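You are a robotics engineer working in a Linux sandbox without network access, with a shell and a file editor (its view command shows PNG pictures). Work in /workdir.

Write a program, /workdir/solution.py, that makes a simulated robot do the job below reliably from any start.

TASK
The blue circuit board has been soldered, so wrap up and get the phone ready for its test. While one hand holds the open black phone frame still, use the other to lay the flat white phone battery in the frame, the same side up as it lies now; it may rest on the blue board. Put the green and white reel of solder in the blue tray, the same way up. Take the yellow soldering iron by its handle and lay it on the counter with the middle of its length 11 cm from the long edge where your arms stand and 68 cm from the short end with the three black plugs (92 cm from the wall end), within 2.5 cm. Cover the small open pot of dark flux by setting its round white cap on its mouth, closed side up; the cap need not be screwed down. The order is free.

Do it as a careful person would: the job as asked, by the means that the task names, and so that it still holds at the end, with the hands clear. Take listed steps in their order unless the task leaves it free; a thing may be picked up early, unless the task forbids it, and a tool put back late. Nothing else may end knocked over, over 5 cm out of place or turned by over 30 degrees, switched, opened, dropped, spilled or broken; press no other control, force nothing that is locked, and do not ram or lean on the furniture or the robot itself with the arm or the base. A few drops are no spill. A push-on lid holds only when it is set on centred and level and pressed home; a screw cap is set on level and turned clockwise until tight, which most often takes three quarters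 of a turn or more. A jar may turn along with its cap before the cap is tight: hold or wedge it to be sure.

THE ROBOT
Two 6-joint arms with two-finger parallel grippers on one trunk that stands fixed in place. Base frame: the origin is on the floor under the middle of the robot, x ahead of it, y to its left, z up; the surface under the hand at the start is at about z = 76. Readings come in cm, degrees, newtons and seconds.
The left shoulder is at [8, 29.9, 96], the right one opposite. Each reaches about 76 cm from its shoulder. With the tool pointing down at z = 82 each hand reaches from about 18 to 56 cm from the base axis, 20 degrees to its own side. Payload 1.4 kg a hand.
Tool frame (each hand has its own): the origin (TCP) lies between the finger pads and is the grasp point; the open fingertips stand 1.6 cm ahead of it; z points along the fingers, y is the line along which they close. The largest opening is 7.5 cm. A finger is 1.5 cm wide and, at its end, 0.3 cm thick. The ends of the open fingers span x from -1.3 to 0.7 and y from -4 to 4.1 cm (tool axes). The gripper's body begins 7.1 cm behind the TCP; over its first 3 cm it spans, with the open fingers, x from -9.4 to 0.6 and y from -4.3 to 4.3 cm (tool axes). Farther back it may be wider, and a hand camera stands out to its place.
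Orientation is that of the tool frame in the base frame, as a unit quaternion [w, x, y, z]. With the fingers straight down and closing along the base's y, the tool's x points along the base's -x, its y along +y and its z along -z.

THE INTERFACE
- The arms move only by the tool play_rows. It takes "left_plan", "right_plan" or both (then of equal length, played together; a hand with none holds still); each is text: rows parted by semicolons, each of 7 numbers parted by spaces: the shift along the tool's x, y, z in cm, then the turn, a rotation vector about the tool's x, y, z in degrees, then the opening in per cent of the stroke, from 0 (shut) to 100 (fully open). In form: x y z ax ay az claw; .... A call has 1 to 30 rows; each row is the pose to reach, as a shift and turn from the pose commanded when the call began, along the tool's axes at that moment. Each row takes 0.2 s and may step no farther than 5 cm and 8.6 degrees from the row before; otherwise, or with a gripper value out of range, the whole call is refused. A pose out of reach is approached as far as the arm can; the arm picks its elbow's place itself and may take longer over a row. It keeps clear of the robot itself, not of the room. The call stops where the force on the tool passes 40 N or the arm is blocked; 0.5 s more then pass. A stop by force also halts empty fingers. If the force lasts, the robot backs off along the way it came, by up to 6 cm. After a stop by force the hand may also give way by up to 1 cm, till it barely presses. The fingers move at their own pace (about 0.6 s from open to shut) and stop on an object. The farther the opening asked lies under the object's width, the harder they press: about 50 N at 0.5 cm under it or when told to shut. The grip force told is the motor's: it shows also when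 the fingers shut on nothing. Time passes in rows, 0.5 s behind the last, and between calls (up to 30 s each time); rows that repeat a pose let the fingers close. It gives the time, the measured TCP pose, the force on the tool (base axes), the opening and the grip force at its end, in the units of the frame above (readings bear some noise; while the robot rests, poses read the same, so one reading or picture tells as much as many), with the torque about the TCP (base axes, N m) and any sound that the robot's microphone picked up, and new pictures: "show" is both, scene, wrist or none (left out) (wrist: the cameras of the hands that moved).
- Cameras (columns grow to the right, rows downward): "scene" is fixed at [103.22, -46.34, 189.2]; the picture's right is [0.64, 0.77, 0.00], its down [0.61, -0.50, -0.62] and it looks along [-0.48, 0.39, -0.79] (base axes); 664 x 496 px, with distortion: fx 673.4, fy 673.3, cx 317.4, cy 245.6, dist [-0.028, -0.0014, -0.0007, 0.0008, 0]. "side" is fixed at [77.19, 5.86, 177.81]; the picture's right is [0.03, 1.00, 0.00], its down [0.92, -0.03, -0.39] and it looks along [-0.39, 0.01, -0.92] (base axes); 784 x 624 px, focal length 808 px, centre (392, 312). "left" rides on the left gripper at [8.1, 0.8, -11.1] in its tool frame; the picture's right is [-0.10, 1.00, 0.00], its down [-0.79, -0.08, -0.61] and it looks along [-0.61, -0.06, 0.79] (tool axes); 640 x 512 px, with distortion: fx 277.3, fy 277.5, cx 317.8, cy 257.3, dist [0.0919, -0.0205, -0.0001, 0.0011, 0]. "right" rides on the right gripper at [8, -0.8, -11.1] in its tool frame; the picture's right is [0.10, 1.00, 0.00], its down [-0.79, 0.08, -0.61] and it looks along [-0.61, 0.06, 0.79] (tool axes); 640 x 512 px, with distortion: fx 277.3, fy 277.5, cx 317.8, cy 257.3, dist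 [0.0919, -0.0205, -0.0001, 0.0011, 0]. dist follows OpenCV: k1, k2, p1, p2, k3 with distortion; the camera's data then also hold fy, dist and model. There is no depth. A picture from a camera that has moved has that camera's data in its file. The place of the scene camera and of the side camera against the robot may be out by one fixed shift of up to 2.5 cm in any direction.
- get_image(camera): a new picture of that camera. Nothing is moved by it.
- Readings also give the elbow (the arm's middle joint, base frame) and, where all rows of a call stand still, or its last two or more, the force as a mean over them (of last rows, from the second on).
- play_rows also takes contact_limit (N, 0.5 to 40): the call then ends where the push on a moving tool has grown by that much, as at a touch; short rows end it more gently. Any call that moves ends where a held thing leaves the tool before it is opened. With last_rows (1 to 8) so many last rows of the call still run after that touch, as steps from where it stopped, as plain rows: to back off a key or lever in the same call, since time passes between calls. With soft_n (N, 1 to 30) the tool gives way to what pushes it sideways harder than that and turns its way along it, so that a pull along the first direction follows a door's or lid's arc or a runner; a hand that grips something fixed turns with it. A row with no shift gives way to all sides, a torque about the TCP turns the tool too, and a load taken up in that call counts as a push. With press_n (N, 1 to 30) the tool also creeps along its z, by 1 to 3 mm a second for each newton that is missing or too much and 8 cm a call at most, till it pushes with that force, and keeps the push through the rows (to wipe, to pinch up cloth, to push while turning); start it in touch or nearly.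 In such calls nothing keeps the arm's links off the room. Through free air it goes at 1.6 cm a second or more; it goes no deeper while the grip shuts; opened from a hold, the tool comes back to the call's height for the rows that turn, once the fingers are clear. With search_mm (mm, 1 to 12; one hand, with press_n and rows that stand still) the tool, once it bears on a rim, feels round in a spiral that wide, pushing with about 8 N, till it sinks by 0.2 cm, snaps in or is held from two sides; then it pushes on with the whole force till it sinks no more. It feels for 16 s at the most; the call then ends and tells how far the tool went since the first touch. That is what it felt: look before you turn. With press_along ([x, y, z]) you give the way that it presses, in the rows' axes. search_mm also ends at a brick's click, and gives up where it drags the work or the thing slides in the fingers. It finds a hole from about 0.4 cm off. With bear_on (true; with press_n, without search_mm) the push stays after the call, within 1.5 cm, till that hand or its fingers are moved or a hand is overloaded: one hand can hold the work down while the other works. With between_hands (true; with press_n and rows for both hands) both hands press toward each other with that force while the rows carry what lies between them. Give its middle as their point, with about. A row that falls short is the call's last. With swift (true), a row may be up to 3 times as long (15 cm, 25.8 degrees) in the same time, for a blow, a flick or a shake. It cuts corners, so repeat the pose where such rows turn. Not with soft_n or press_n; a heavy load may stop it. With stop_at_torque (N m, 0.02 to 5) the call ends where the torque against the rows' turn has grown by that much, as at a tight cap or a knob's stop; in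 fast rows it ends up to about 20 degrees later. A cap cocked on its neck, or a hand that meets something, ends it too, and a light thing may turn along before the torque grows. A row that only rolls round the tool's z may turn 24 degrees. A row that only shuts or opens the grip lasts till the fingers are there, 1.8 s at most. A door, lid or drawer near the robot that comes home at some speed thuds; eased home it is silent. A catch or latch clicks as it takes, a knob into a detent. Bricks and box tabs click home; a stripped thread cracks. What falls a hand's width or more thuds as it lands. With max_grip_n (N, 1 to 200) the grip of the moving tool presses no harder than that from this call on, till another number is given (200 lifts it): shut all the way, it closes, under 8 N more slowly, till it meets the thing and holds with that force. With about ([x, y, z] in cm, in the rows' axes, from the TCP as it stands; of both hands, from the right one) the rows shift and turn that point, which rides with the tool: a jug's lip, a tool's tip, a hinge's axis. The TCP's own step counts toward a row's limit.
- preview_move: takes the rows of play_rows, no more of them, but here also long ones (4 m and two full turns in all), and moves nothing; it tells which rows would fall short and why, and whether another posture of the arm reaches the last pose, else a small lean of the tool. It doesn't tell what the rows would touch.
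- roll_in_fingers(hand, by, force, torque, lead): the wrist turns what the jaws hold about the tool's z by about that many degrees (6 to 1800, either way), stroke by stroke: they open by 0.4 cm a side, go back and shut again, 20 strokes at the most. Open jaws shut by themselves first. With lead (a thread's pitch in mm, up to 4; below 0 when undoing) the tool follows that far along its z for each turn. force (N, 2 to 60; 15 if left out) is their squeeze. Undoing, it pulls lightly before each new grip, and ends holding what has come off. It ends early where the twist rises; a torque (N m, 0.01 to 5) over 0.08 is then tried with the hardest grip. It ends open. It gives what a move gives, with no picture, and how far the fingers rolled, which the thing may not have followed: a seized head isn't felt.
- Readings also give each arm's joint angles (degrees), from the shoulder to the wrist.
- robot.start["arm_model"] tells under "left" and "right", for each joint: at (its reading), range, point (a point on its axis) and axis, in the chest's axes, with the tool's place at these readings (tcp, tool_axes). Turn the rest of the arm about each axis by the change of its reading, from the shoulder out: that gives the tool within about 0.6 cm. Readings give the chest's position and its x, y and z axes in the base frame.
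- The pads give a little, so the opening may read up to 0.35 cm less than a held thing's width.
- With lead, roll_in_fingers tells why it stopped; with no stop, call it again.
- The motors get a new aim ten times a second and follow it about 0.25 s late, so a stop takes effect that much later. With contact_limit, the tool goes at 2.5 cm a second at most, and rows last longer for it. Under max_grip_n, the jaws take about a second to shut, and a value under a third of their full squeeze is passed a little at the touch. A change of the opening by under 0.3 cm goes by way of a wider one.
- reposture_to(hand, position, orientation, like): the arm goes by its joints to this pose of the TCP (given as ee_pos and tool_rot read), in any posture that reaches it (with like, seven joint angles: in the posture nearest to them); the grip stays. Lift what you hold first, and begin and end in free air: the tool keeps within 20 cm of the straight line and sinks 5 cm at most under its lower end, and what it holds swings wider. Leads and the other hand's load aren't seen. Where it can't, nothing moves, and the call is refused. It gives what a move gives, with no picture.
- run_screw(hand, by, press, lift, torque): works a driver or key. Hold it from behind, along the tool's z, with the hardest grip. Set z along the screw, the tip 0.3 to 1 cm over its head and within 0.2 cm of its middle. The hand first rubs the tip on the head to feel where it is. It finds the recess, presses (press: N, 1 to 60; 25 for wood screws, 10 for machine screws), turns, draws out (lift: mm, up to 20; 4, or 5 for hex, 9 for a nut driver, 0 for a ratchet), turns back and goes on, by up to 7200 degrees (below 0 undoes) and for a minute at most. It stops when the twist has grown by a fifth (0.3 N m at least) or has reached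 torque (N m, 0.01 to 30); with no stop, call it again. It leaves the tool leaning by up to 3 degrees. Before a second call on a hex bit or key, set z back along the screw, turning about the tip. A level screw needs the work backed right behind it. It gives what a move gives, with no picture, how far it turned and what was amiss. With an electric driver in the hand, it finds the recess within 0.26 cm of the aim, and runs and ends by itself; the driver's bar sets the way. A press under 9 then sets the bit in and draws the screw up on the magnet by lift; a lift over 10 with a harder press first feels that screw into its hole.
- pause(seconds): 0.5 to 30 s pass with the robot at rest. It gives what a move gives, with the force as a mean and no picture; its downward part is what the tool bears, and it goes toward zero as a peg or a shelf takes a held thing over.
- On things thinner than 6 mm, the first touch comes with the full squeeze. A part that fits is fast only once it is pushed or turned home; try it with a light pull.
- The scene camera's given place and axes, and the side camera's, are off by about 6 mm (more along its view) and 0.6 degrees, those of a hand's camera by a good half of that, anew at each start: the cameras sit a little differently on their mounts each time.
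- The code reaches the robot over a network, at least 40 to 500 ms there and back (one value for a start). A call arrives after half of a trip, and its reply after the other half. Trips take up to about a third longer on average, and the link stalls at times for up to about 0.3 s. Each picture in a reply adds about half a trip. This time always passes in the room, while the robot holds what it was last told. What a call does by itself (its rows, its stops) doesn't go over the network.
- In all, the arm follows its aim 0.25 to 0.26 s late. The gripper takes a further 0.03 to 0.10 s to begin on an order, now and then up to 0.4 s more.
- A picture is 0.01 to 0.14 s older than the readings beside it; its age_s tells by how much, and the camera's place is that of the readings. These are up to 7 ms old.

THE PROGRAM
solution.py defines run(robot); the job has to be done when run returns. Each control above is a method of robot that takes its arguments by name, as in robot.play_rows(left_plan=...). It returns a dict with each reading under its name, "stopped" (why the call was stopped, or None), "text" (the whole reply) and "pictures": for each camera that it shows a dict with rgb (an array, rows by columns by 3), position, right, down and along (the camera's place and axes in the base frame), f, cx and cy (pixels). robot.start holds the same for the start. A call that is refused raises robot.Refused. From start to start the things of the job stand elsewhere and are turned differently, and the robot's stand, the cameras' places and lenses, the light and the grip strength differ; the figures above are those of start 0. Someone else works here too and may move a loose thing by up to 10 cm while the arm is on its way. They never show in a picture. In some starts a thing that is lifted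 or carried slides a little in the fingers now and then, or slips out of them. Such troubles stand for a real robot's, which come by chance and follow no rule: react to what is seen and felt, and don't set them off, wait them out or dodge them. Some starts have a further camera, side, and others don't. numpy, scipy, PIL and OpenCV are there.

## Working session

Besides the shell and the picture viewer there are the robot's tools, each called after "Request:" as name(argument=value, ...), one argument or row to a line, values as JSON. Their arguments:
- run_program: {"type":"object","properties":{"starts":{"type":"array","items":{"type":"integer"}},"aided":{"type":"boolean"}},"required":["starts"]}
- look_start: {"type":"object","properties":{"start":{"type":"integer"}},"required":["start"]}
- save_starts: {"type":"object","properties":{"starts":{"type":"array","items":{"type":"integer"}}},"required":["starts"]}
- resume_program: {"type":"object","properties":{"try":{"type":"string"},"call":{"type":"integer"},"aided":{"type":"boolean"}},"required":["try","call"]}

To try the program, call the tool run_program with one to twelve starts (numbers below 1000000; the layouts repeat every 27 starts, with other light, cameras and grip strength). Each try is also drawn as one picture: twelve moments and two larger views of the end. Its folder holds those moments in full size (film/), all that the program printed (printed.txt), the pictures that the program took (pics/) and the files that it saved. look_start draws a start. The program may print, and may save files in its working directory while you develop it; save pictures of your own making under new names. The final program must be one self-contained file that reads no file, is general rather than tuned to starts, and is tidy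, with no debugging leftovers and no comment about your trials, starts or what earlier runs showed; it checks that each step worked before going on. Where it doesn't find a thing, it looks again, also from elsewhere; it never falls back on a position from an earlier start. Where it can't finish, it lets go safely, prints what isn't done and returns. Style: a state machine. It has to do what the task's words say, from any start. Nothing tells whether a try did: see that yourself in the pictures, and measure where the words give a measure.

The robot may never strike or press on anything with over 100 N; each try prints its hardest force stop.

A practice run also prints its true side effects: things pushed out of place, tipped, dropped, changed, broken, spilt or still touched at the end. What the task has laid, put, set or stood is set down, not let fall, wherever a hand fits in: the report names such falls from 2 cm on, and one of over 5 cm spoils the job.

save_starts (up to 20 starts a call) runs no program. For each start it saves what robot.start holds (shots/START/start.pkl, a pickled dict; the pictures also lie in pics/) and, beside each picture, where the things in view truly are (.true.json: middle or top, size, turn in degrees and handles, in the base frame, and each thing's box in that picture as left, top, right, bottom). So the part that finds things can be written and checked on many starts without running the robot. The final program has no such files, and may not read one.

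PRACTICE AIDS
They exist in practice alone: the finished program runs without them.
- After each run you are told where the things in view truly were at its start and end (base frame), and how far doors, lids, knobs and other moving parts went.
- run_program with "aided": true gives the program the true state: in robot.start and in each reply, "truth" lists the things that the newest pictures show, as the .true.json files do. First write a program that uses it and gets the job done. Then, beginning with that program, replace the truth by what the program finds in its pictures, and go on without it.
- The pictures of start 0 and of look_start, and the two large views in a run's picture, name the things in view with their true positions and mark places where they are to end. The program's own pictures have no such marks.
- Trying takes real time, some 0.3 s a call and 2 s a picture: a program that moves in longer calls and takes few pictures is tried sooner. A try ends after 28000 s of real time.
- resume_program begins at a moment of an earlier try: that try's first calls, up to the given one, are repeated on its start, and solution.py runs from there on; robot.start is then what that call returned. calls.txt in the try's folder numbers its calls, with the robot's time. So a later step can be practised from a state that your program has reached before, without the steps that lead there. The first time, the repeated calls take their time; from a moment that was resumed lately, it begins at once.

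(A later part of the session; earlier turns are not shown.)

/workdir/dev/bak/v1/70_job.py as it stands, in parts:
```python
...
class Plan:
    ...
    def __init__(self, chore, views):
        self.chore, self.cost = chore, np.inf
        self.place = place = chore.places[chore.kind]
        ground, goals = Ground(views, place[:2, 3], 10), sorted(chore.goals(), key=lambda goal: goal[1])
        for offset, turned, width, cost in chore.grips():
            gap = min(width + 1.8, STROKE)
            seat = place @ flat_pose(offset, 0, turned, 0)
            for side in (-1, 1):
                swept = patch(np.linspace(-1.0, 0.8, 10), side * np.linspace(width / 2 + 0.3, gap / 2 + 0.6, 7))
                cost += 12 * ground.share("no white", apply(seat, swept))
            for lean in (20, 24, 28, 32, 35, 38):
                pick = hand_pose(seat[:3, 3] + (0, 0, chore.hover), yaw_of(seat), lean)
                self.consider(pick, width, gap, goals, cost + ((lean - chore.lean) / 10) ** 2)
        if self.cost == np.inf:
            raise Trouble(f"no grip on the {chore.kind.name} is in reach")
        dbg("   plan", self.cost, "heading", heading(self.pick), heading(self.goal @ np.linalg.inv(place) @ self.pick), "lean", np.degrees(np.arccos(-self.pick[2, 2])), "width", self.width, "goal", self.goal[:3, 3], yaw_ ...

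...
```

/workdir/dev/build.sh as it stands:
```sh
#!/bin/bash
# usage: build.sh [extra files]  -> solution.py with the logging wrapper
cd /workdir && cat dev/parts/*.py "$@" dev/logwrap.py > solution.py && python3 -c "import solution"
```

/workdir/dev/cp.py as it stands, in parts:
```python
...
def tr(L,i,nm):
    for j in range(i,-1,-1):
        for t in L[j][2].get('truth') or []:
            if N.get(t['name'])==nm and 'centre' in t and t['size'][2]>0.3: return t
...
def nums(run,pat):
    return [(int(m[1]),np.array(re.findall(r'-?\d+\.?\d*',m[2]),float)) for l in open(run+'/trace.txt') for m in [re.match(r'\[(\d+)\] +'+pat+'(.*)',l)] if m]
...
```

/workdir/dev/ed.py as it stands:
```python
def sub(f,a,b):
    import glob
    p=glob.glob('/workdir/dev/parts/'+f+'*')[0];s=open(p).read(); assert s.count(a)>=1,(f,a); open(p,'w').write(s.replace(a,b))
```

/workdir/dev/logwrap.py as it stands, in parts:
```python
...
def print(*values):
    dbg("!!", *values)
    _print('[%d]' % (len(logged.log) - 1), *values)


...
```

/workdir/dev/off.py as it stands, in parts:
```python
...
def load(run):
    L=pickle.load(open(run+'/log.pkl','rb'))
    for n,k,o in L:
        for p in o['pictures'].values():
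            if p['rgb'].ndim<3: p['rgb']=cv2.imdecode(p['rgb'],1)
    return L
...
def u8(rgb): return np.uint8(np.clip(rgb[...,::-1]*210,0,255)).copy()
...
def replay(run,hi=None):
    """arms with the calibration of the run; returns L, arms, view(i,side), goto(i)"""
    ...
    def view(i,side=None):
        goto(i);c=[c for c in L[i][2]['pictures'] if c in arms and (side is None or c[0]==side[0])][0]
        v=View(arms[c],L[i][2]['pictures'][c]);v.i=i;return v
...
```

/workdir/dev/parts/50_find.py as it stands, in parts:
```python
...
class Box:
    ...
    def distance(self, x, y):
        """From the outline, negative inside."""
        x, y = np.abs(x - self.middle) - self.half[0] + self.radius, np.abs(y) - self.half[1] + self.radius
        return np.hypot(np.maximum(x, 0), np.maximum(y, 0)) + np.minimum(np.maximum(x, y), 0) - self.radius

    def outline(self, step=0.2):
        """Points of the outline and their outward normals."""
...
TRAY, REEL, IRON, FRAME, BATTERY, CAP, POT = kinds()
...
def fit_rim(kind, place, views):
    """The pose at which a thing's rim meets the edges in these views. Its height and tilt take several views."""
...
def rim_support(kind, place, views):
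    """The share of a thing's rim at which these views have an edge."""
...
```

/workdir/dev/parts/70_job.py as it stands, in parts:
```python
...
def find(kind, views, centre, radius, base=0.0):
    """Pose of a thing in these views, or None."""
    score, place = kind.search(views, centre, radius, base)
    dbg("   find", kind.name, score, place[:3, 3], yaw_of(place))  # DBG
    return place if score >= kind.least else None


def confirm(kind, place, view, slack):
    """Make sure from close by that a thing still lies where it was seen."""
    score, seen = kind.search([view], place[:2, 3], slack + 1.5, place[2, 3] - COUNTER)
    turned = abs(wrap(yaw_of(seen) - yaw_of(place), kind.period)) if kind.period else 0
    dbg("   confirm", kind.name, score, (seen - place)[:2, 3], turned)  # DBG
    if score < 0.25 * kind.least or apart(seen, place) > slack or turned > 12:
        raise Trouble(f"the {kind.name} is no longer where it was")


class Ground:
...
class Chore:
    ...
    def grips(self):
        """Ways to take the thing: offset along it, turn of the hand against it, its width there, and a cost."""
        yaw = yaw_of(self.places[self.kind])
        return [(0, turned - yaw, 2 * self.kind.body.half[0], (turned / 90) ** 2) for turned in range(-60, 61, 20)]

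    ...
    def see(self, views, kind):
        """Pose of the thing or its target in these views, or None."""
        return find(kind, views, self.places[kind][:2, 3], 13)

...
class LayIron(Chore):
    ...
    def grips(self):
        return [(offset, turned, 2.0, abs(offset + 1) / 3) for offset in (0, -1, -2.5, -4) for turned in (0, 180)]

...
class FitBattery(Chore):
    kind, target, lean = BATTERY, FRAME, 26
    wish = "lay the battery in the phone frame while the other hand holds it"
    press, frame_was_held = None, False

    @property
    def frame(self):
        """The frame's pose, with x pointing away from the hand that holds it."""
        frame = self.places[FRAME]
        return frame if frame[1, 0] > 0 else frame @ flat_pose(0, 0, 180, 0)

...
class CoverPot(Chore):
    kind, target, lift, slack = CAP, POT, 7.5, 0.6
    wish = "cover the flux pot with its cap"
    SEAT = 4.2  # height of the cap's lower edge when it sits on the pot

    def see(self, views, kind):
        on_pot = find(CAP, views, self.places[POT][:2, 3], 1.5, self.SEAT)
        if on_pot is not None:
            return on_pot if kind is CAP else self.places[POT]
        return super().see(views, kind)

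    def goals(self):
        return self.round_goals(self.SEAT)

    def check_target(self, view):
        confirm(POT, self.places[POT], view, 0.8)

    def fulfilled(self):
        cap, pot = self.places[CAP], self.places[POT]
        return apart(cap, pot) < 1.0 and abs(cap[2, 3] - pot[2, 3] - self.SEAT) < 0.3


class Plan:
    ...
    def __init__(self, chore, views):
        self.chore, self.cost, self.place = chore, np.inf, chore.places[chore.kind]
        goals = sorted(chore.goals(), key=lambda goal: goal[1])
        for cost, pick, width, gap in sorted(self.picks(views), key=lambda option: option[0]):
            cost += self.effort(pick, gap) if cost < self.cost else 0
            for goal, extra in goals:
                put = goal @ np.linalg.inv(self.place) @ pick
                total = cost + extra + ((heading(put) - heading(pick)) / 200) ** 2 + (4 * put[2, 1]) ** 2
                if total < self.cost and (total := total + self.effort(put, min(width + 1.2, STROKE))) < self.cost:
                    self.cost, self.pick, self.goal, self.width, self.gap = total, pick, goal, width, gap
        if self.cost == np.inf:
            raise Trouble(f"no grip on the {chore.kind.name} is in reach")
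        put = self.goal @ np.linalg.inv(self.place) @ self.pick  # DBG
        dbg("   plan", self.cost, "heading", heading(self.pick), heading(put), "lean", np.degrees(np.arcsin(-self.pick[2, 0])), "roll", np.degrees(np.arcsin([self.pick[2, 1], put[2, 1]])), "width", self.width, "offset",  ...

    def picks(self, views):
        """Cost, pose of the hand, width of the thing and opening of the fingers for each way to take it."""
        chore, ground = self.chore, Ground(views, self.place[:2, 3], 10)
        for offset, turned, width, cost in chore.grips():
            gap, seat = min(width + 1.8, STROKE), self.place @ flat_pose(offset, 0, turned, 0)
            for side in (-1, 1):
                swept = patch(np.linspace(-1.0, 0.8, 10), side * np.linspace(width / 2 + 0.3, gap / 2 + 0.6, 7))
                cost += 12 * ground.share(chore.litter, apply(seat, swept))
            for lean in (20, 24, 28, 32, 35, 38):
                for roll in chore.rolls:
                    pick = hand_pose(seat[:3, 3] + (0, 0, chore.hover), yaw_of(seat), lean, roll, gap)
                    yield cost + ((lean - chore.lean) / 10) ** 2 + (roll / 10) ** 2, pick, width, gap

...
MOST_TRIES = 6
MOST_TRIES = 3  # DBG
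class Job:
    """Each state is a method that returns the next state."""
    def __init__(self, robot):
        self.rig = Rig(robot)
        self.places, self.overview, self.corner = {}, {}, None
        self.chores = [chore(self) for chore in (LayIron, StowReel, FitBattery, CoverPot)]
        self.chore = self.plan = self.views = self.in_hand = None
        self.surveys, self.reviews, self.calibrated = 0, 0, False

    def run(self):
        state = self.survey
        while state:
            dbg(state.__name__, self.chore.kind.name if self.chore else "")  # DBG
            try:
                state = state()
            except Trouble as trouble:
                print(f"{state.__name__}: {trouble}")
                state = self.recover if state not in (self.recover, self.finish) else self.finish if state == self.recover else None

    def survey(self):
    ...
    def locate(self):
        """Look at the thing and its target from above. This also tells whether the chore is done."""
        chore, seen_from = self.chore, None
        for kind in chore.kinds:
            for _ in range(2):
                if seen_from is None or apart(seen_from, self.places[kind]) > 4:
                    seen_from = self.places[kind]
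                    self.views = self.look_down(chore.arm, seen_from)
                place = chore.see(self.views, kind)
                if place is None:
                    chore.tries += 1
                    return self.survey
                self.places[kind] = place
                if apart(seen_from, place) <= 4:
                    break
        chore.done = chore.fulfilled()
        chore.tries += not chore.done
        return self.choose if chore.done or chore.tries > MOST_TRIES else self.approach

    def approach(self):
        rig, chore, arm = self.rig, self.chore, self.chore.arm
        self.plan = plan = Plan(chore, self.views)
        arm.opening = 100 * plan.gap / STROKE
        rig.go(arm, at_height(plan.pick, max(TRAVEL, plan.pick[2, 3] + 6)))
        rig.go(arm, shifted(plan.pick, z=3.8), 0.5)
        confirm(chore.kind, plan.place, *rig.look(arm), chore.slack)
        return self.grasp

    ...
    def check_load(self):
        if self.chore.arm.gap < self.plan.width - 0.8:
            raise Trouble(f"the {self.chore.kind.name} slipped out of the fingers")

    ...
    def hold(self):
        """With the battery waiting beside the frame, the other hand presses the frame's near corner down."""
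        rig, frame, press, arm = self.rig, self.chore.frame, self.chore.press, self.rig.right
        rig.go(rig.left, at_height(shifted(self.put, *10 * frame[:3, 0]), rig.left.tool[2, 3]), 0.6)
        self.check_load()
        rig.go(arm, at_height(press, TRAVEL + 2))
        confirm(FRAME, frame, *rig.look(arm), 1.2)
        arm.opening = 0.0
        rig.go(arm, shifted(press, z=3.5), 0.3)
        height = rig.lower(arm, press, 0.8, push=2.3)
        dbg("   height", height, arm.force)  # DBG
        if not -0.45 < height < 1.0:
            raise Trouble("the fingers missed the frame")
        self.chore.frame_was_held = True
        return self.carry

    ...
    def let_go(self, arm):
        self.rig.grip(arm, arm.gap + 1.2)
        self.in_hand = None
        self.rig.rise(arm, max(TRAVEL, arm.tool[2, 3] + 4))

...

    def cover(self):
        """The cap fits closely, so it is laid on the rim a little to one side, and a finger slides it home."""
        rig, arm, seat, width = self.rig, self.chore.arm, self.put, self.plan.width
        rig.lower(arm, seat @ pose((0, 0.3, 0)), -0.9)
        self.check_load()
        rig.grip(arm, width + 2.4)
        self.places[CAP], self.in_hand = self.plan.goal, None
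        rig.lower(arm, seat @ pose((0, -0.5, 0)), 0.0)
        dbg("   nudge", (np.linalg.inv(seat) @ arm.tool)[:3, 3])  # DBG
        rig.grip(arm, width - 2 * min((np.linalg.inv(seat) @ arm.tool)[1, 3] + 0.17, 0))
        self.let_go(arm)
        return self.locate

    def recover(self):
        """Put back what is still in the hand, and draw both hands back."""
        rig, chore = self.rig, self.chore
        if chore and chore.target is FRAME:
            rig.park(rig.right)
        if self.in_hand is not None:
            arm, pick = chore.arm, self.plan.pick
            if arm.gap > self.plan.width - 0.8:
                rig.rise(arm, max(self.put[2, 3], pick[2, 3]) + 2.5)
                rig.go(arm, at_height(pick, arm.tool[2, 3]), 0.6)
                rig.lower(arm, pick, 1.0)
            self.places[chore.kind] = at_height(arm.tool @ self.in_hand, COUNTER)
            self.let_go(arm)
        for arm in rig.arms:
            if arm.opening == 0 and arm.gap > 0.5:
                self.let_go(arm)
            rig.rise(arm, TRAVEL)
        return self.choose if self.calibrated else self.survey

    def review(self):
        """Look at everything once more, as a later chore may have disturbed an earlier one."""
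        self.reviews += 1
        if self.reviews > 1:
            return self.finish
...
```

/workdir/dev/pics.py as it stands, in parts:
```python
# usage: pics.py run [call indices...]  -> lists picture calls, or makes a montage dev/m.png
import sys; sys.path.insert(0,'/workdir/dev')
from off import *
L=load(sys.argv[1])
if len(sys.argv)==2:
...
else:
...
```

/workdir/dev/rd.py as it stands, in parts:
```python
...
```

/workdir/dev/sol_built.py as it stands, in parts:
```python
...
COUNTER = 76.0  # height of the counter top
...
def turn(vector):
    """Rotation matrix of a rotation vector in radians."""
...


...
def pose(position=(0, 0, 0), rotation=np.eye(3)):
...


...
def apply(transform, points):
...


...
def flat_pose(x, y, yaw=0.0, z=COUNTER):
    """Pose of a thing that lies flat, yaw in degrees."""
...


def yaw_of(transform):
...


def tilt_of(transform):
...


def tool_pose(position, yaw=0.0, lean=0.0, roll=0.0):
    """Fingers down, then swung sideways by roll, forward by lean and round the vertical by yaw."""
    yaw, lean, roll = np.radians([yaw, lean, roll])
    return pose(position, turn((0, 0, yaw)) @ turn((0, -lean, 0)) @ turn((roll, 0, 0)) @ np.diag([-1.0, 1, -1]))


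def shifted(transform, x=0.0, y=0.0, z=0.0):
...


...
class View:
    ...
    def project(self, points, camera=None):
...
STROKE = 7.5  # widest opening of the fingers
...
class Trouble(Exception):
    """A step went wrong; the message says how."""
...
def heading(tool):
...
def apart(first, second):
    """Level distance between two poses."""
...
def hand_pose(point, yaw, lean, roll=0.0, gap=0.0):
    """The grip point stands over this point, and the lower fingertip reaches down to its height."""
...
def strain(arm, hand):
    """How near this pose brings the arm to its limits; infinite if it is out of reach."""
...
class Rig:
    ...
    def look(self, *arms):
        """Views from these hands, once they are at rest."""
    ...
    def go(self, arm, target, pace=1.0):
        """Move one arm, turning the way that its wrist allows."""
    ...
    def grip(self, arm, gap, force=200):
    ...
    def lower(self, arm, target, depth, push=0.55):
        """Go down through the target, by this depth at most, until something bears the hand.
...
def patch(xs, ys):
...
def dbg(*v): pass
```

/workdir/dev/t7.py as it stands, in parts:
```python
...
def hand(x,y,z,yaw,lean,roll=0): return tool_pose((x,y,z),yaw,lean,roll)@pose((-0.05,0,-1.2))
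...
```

```bash
cd /workdir; python3 dev/pics.py runs/011_start7 123 126 139 161; python3 dev/rd.py runs/011_start7 139 145 | cut -c1-200; python3 - <<'E'
import sys; sys.path.insert(0,'dev')
from cp import *
L=load('runs/011_start7')
for i in (126,137,139,140,141,142,143,144,145,158): t=tr(L,i,'battery');print(i,t['centre'],t['yaw'],t['tilt'],tr(L,i,'frame')['centre'])
E
```

```text
139 t236.8 L [47.72 27.78 77.64] F[2. 0. 0.] g4.44 R [ 36.21 -34.2   96.21] F[ 3. -0. -0.] g7.47 | l:0.000 0.000 0.000 0.000 0.000 0.000 0.000
140 t238.2 L [47.22 27.73 77.7 ] F[-2.  1. -0.] g4.44 R [ 36.21 -34.2   96.21] F[2. 0. 0.] g7.47 | l:-0.306 -0.010 -0.517 0.001 -0.001 -0.000 0.000
141 t239.4 L [46.89 27.95 77.83] F[ 5. -1. -2.] g4.44 R [ 36.21 -34.19  96.21] F[2. 1. 0.] g7.47 | l:-0.713 0.123 -0.278 0.030 -1.201 0.030 0.000
142 t240.3 L [47.71 27.77 78.4 ] F[ 5.  0. -4.] g4.44 R [ 36.2  -34.2   96.22] F[ 3. -0. -0.] g7.47 | l:-1.022 -0.044 -0.104 0.039 -1.887 0.279 0.000
143 t241.5 L [47.73 27.78 80.21] F[ 0.  0. -2.] g4.44 R [ 36.2  -34.19  96.22] F[ 3. -1.  1.] g7.47 | l: -1.005 -0.010 -1.681 0.331 -0.028 -0.091 0.000
144 t244.8 L [49.44 28.99 81.22] F[ 1.  1. -1.] g3.40 R [ 36.25 -34.19  96.2 ] F[ 2.  0. -0.] g7.47 | l: -1.764 2.219 0.695 43.260 0.130 69.225 0.000
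145 t246.0 L [49.43 29.03 81.05] F[ 7.  1. -1.] g1.53 R [ 36.   -34.13  96.55] F[ 4. -1.  1.] g7.47 | r:0.379 -0.004 -0.632 0.265 -0.456 0.253 100.000
126 [47.4, 27.9, 76.6] 169.0 8 [49.6, 18.4, 76.3]
137 [47.5, 28.1, 76.6] 173.0 7 [50.0, 18.4, 76.3]
139 [47.2, 27.8, 76.7] 170.0 10 [49.9, 19.1, 76.3]
140 [46.7, 27.9, 76.8] 170.0 10 [49.9, 19.1, 76.3]
141 [46.3, 27.9, 76.9] 170.0 10 [49.9, 19.1, 76.3]
142 [47.2, 27.9, 77.4] 171.0 9 [49.9, 19.1, 76.3]
143 [47.2, 27.8, 79.2] 170.0 10 [49.9, 19.1, 76.3]
144 [48.8, 28.2, 76.7] 105.0 7 [49.9, 19.1, 76.3]
145 [48.8, 28.2, 76.7] 105.0 7 [49.9, 19.1, 76.3]
158 [48.8, 28.2, 76.7] 105.0 7 [49.9, 19.1, 76.3]
```

View /workdir/dev/m.png

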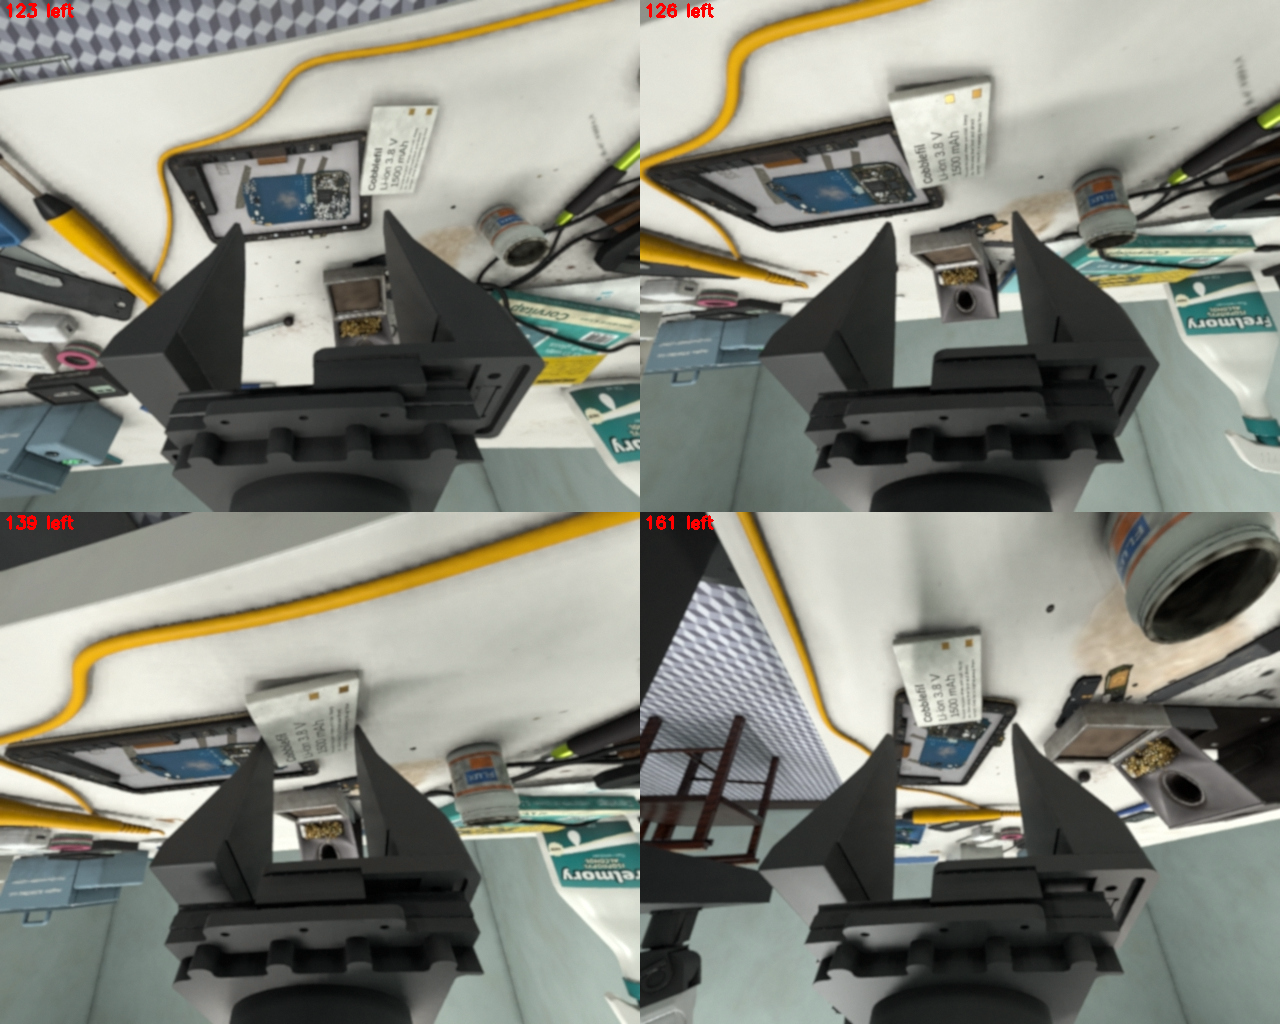

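```bash
cd /workdir; grep -h "confirm frame" runs/011_*/trace.txt | tr '\n' ' '; python3 - <<'E'
import sys; sys.path.insert(0,'dev')
from ed import sub
sub('20','''def tool_pose(''','''def levelled(transform):
    return flat_pose(*transform[:2, 3], yaw_of(transform), transform[2, 3])


def tool_pose(''')
sub('70','''    """Make sure from close by that a thing still lies where it was seen."""''','''    """Make sure from close by that a thing still lies where it was seen. Gives its pose in this view."""''')
sub('70','''        raise Trouble(f"the {kind.name} is no longer where it was")
''','''        raise Trouble(f"the {kind.name} is no longer where it was")
    return seen
''')
sub('70','''    kind, target, lean = BATTERY, FRAME, 26
''','''    kind, target, force, lean = BATTERY, FRAME, 20, 26
''')
sub('70','''        on_pot = find(CAP, views, self.places[POT][:2, 3], 1.5, self.SEAT)
        if on_pot is not None:
            return on_pot if kind is CAP else self.places[POT]
        return super().see(views, kind)
''','''        if self.on_pot and find(POT, views, self.places[POT][:2, 3], 2) is None:
            seat = shifted(self.places[POT], z=self.SEAT)
            guesses = [shifted(seat, *0.25 * way[:2], tilt) @ pose(rotation=turn(tilt * np.cross((0, 0, 1), way)))
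                       for way in (flat_pose(0, 0, yaw)[:3, 0] for yaw in range(0, 360, 45)) for tilt in (0, 0.23)]
            cap = max((fit_rim(CAP, guess, views) for guess in guesses), key=lambda fit: rim_support(CAP, fit, views))
            dbg("   find lid", rim_support(CAP, cap, views), cap[:3, 3], tilt_of(cap), cap[:2, 2])  # DBG
            if rim_support(CAP, cap, views) > 0.55:
                return cap if kind is CAP else flat_pose(*(cap[:2, 3] - 0.75 * cap[:2, 2]), 0, self.places[POT][2, 3])
        return super().see(views, kind)
''')
sub('70','''    SEAT = 4.2  # height of the cap's lower edge when it sits on the pot

''','''    SEAT = 4.2  # height of the cap's lower edge when it sits on the pot

    @property
    def on_pot(self):
        return self.places[CAP][2, 3] > COUNTER + 3

''')
sub('70','''        cap, pot = self.places[CAP], self.places[POT]
        return apart(cap, pot) < 1.0 and abs(cap[2, 3] - pot[2, 3] - self.SEAT) < 0.3
''','''        return self.on_pot and tilt_of(self.places[CAP]) < 6
''')
sub('70','''        self.chore, self.cost, self.place = chore, np.inf, chore.places[chore.kind]
''','''        place = chore.places[chore.kind]
        self.chore, self.cost, self.place = chore, np.inf, place if tilt_of(place) > 5 else levelled(place)
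''')
sub('70','''        for offset, turned, width, cost in chore.grips():
            gap, seat = min(width + 1.8, STROKE), self.place @ flat_pose(offset, 0, turned, 0)''','''        slant = self.place @ np.linalg.inv(levelled(self.place))
        for offset, turned, width, cost in chore.grips():
            gap, seat = min(width + 1.8, STROKE), levelled(self.place) @ flat_pose(offset, 0, turned, 0)''')
sub('70','pick = hand_pose(seat[:3, 3] + (0, 0, chore.hover)','pick = slant @ hand_pose(seat[:3, 3] + (0, 0, chore.hover)')
sub('70','''        return self.choose if chore.done or chore.tries > MOST_TRIES else self.approach
''','''        if chore.done or chore.tries > MOST_TRIES:
            return self.choose
        return self.face_cap if chore.kind is CAP and chore.on_pot else self.approach
''')
sub('70','*rig.look(arm), chore.slack)','*rig.look(arm), chore.slack * (3 + chore.tries) / 4)')
sub('70','''        confirm(FRAME, frame, *rig.look(arm), 1.2)
''','''        press = shifted(press, *(confirm(FRAME, frame, *rig.look(arm), 1.2) - frame)[:2, 3])
''')
s=open('dev/parts/70_job.py').read()
a=s.index('    def cover(self)');b=s.index('    def recover(self)')
s=s[:a]+'''    def cover(self):
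        """The cap fits closely, so it is laid on the rim a little to one side, from where a finger can slide it home."""
        rig, arm, self.seat, self.low_side = self.rig, self.chore.arm, self.put, 1
        height = rig.lower(arm, self.seat @ pose((0, 0.18, 0)), -0.6)
        dbg("   height", height, (np.linalg.inv(self.seat) @ arm.tool)[:3, 3])  # DBG
        self.check_load()
        if height > 1.3:
            raise Trouble("the cap did not come down to the pot")
        rig.grip(arm, self.plan.width + 0.5)
        self.places[CAP], self.in_hand = self.plan.goal, None
        return self.nudge

    def face_cap(self):
        """Bring a finger over the low side of a cap that lies askew on the pot."""
        arm, low = self.chore.arm, self.places[CAP][:3, 2] * (1, 1, 0)
        low /= np.linalg.norm(low)
        middle = self.places[POT][:3, 3] + (0, 0, CoverPot.SEAT)
        hands = [hand_pose(middle, yaw, lean) for yaw in range(-80, 81, 10) for lean in (20, 28, 35)]
        self.seat = min(hands, key=lambda hand: strain(arm, hand) - 8 * abs(hand[:3, 1] @ low))
        self.low_side = np.sign(self.seat[:3, 1] @ low)
        dbg("   heading", heading(self.seat), self.seat[:3, 1] @ low)  # DBG
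        self.rig.go(arm, shifted(self.seat, z=4), 0.6)
        return self.nudge

    def nudge(self):
        """With the hand off centre, close the fingers so far that one pushes the cap a little past the pot's middle."""
        rig, arm, width = self.rig, self.chore.arm, 2 * CAP.body.half[0]
        rig.grip(arm, width + 2.4)
        rig.lower(arm, self.seat @ pose((0, -0.5 * self.low_side, 0)), -0.1)
        aside = -self.low_side * (np.linalg.inv(self.seat) @ arm.tool)[1, 3]
        dbg("   nudge", (np.linalg.inv(self.seat) @ arm.tool)[:3, 3])  # DBG
        rig.grip(arm, width + 2 * max(aside - 0.17, 0))
        self.let_go(arm)
        return self.locate

'''+s[b:]
open('dev/parts/70_job.py','w').write(s)
sub('70','''        self.chore = self.plan = self.views = self.in_hand = None
''','''        self.chore = self.plan = self.views = self.in_hand = self.seat = self.low_side = None
''')
sub('70','''                state = self.recover if state not in (self.recover, self.finish) else self.finish if state == self.recover else None
''','''                state = {self.recover: self.finish, self.finish: None}.get(state, self.recover)
''')
sub('70','''            arm, pick = chore.arm, self.plan.pick
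            if arm.gap''','''            arm, pick = chore.arm, self.plan.pick
            rig.grip(arm, 0, chore.force)
            if arm.gap''')
E
cat > dev/x_cap.py <<'E'


_init = Job.__init__


def _cap_only(self, robot):
    _init(self, robot)
    self.chores = self.chores[2:]


Job.__init__ = _cap_only
Job.review = lambda self: None
E
dev/build.sh dev/x_cap.py
```

```text
[152]    confirm frame 0.28 [0.19 0.61] 0.57 [164]    confirm frame 0.18 [0.5  1.08] 0.97 [158]    confirm frame 0.24 [0.06 0.47] 0.11 [141]    confirm frame 0.27 [0.21 0.72] 0.02 [155]    confirm frame 0.21 [0.22 0.49] 0.04 [169]    confirm frame 0.30 [0.09 0.54] 1.05 [171]    confirm frame 0.19 [0.12 0.75] 0.31 
```

```bash
cd /workdir; cat > dev/fr.py <<'E'
import sys; sys.path.insert(0,'/workdir/dev')
from cp import *
from ct import pics
ims=[]
for run in sys.argv[1:]:
    L,arms,view,goto=replay(run)
    cf=nums(run,'confirm frame')
    if not cf: continue
    c,d=cf[0];f=[v for k,v in nums(run,'find frame') if k<c][-1];t=[v for k,v in nums(run,'find tray') if k<c][-1]
    tf=np.array(tr(L,c,'frame')['centre'])[:2];kf=[k for k,v in nums(run,'find frame') if k<c][-1]
    print(run[5:].ljust(12),'left off',f[1:3]-tr(L,kf,'frame')['centre'][:2],'z %.2f'%f[3],'right off(tray)',t[1:3]-tr(L,c,'tray')['centre'][:2],'confirm-true',f[1:3]+d[1:3]-tf)
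    if len(ims)<2:
        v=view(c,'r');im=u8(v.rgb)
        for dd,col in(((0,0),(0,0,255)),(d[1:3],(0,255,0))):
            o=FRAME.body.outline(.5)[0]
            for u in v.project(apply(flat_pose(*(f[1:3]+dd),f[4],f[3]),np.c_[o,np.full(len(o),.6)])): cv2.circle(im,tuple(u.astype(int)),1,col,-1)
        ims.append(im)
cv2.imwrite('dev/m.png',np.hstack(ims))
E
python3 dev/fr.py runs/011_*
```

```text
011_start0   left off [1.21 0.25] z 76.18 right off(tray) [1.24 0.32] confirm-true [1.4  0.86]
011_start1   left off [-0.4  -0.28] z 76.14 right off(tray) [-0.43  0.03] confirm-true [0.1 0.8]
011_start10  left off [ 0.47 -0.68] z 76.19 right off(tray) [ 0.56 -0.86] confirm-true [ 0.53 -0.21]
011_start14  left off [-0.14 -0.17] z 76.05 right off(tray) [ 0.38 -0.12] confirm-true [0.07 0.55]
011_start3   left off [0.83 0.46] z 76.14 right off(tray) [1.46 0.4 ] confirm-true [1.05 0.95]
011_start5   left off [-0.79  0.  ] z 76.21 right off(tray) [-0.51  0.19] confirm-true [-0.7   0.54]
011_start8   left off [0.21 0.78] z 76.05 right off(tray) [0.67 1.03] confirm-true [0.33 1.53]
```

View /workdir/dev/m.png

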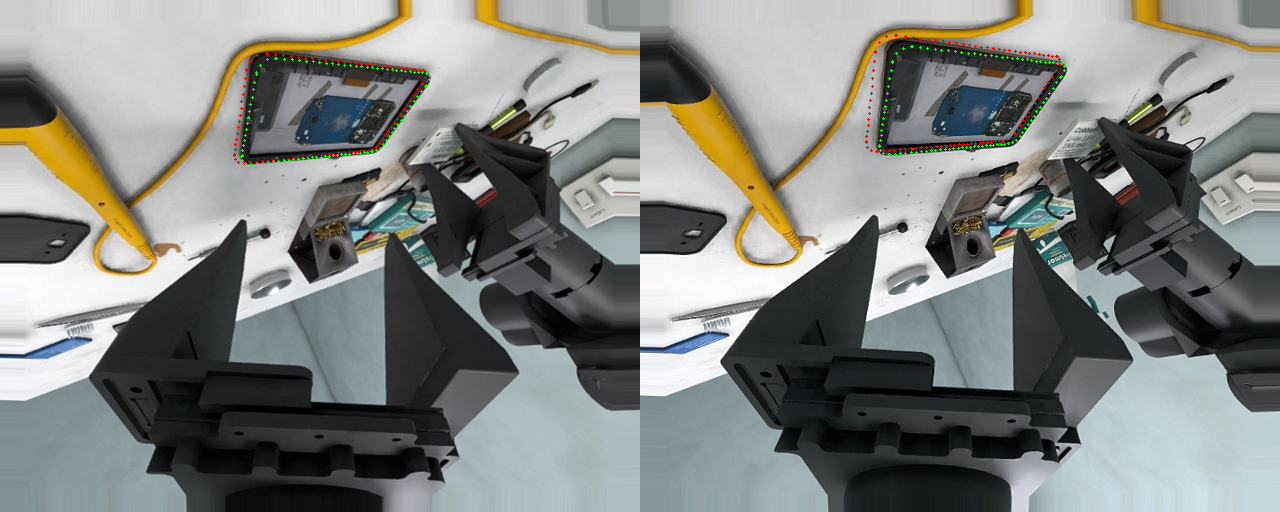

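```bash
cd /workdir; python3 - <<'E'
import sys; sys.path.insert(0,'dev')
from ed import sub
sub('70','*rig.look(arm), 1.2) - frame)','*rig.look(arm), 2.0) - frame)')
sub('70','''        iron = apply(np.linalg.inv(self.frame) @ self.places[IRON], patch(np.linspace(-13, 13, 27), [0]))
        if FRAME.body.distance(iron[:, 0], iron[:, 1]).min() < 0:
            raise Trouble("the iron lies over the frame")
''','''        if IRON in self.places:
            iron = apply(np.linalg.inv(self.frame) @ self.places[IRON], patch(np.linspace(-13, 13, 27), [0]))
            if FRAME.body.distance(iron[:, 0], iron[:, 1]).min() < 0:
                raise Trouble("the iron lies over the frame")
''')
E
sed -i 's/self.chores = self.chores\[2:\]/self.chores = self.chores[:1] + self.chores[2:]/' dev/x_cap.py; dev/build.sh dev/x_cap.py
```

```text
(no output)
```

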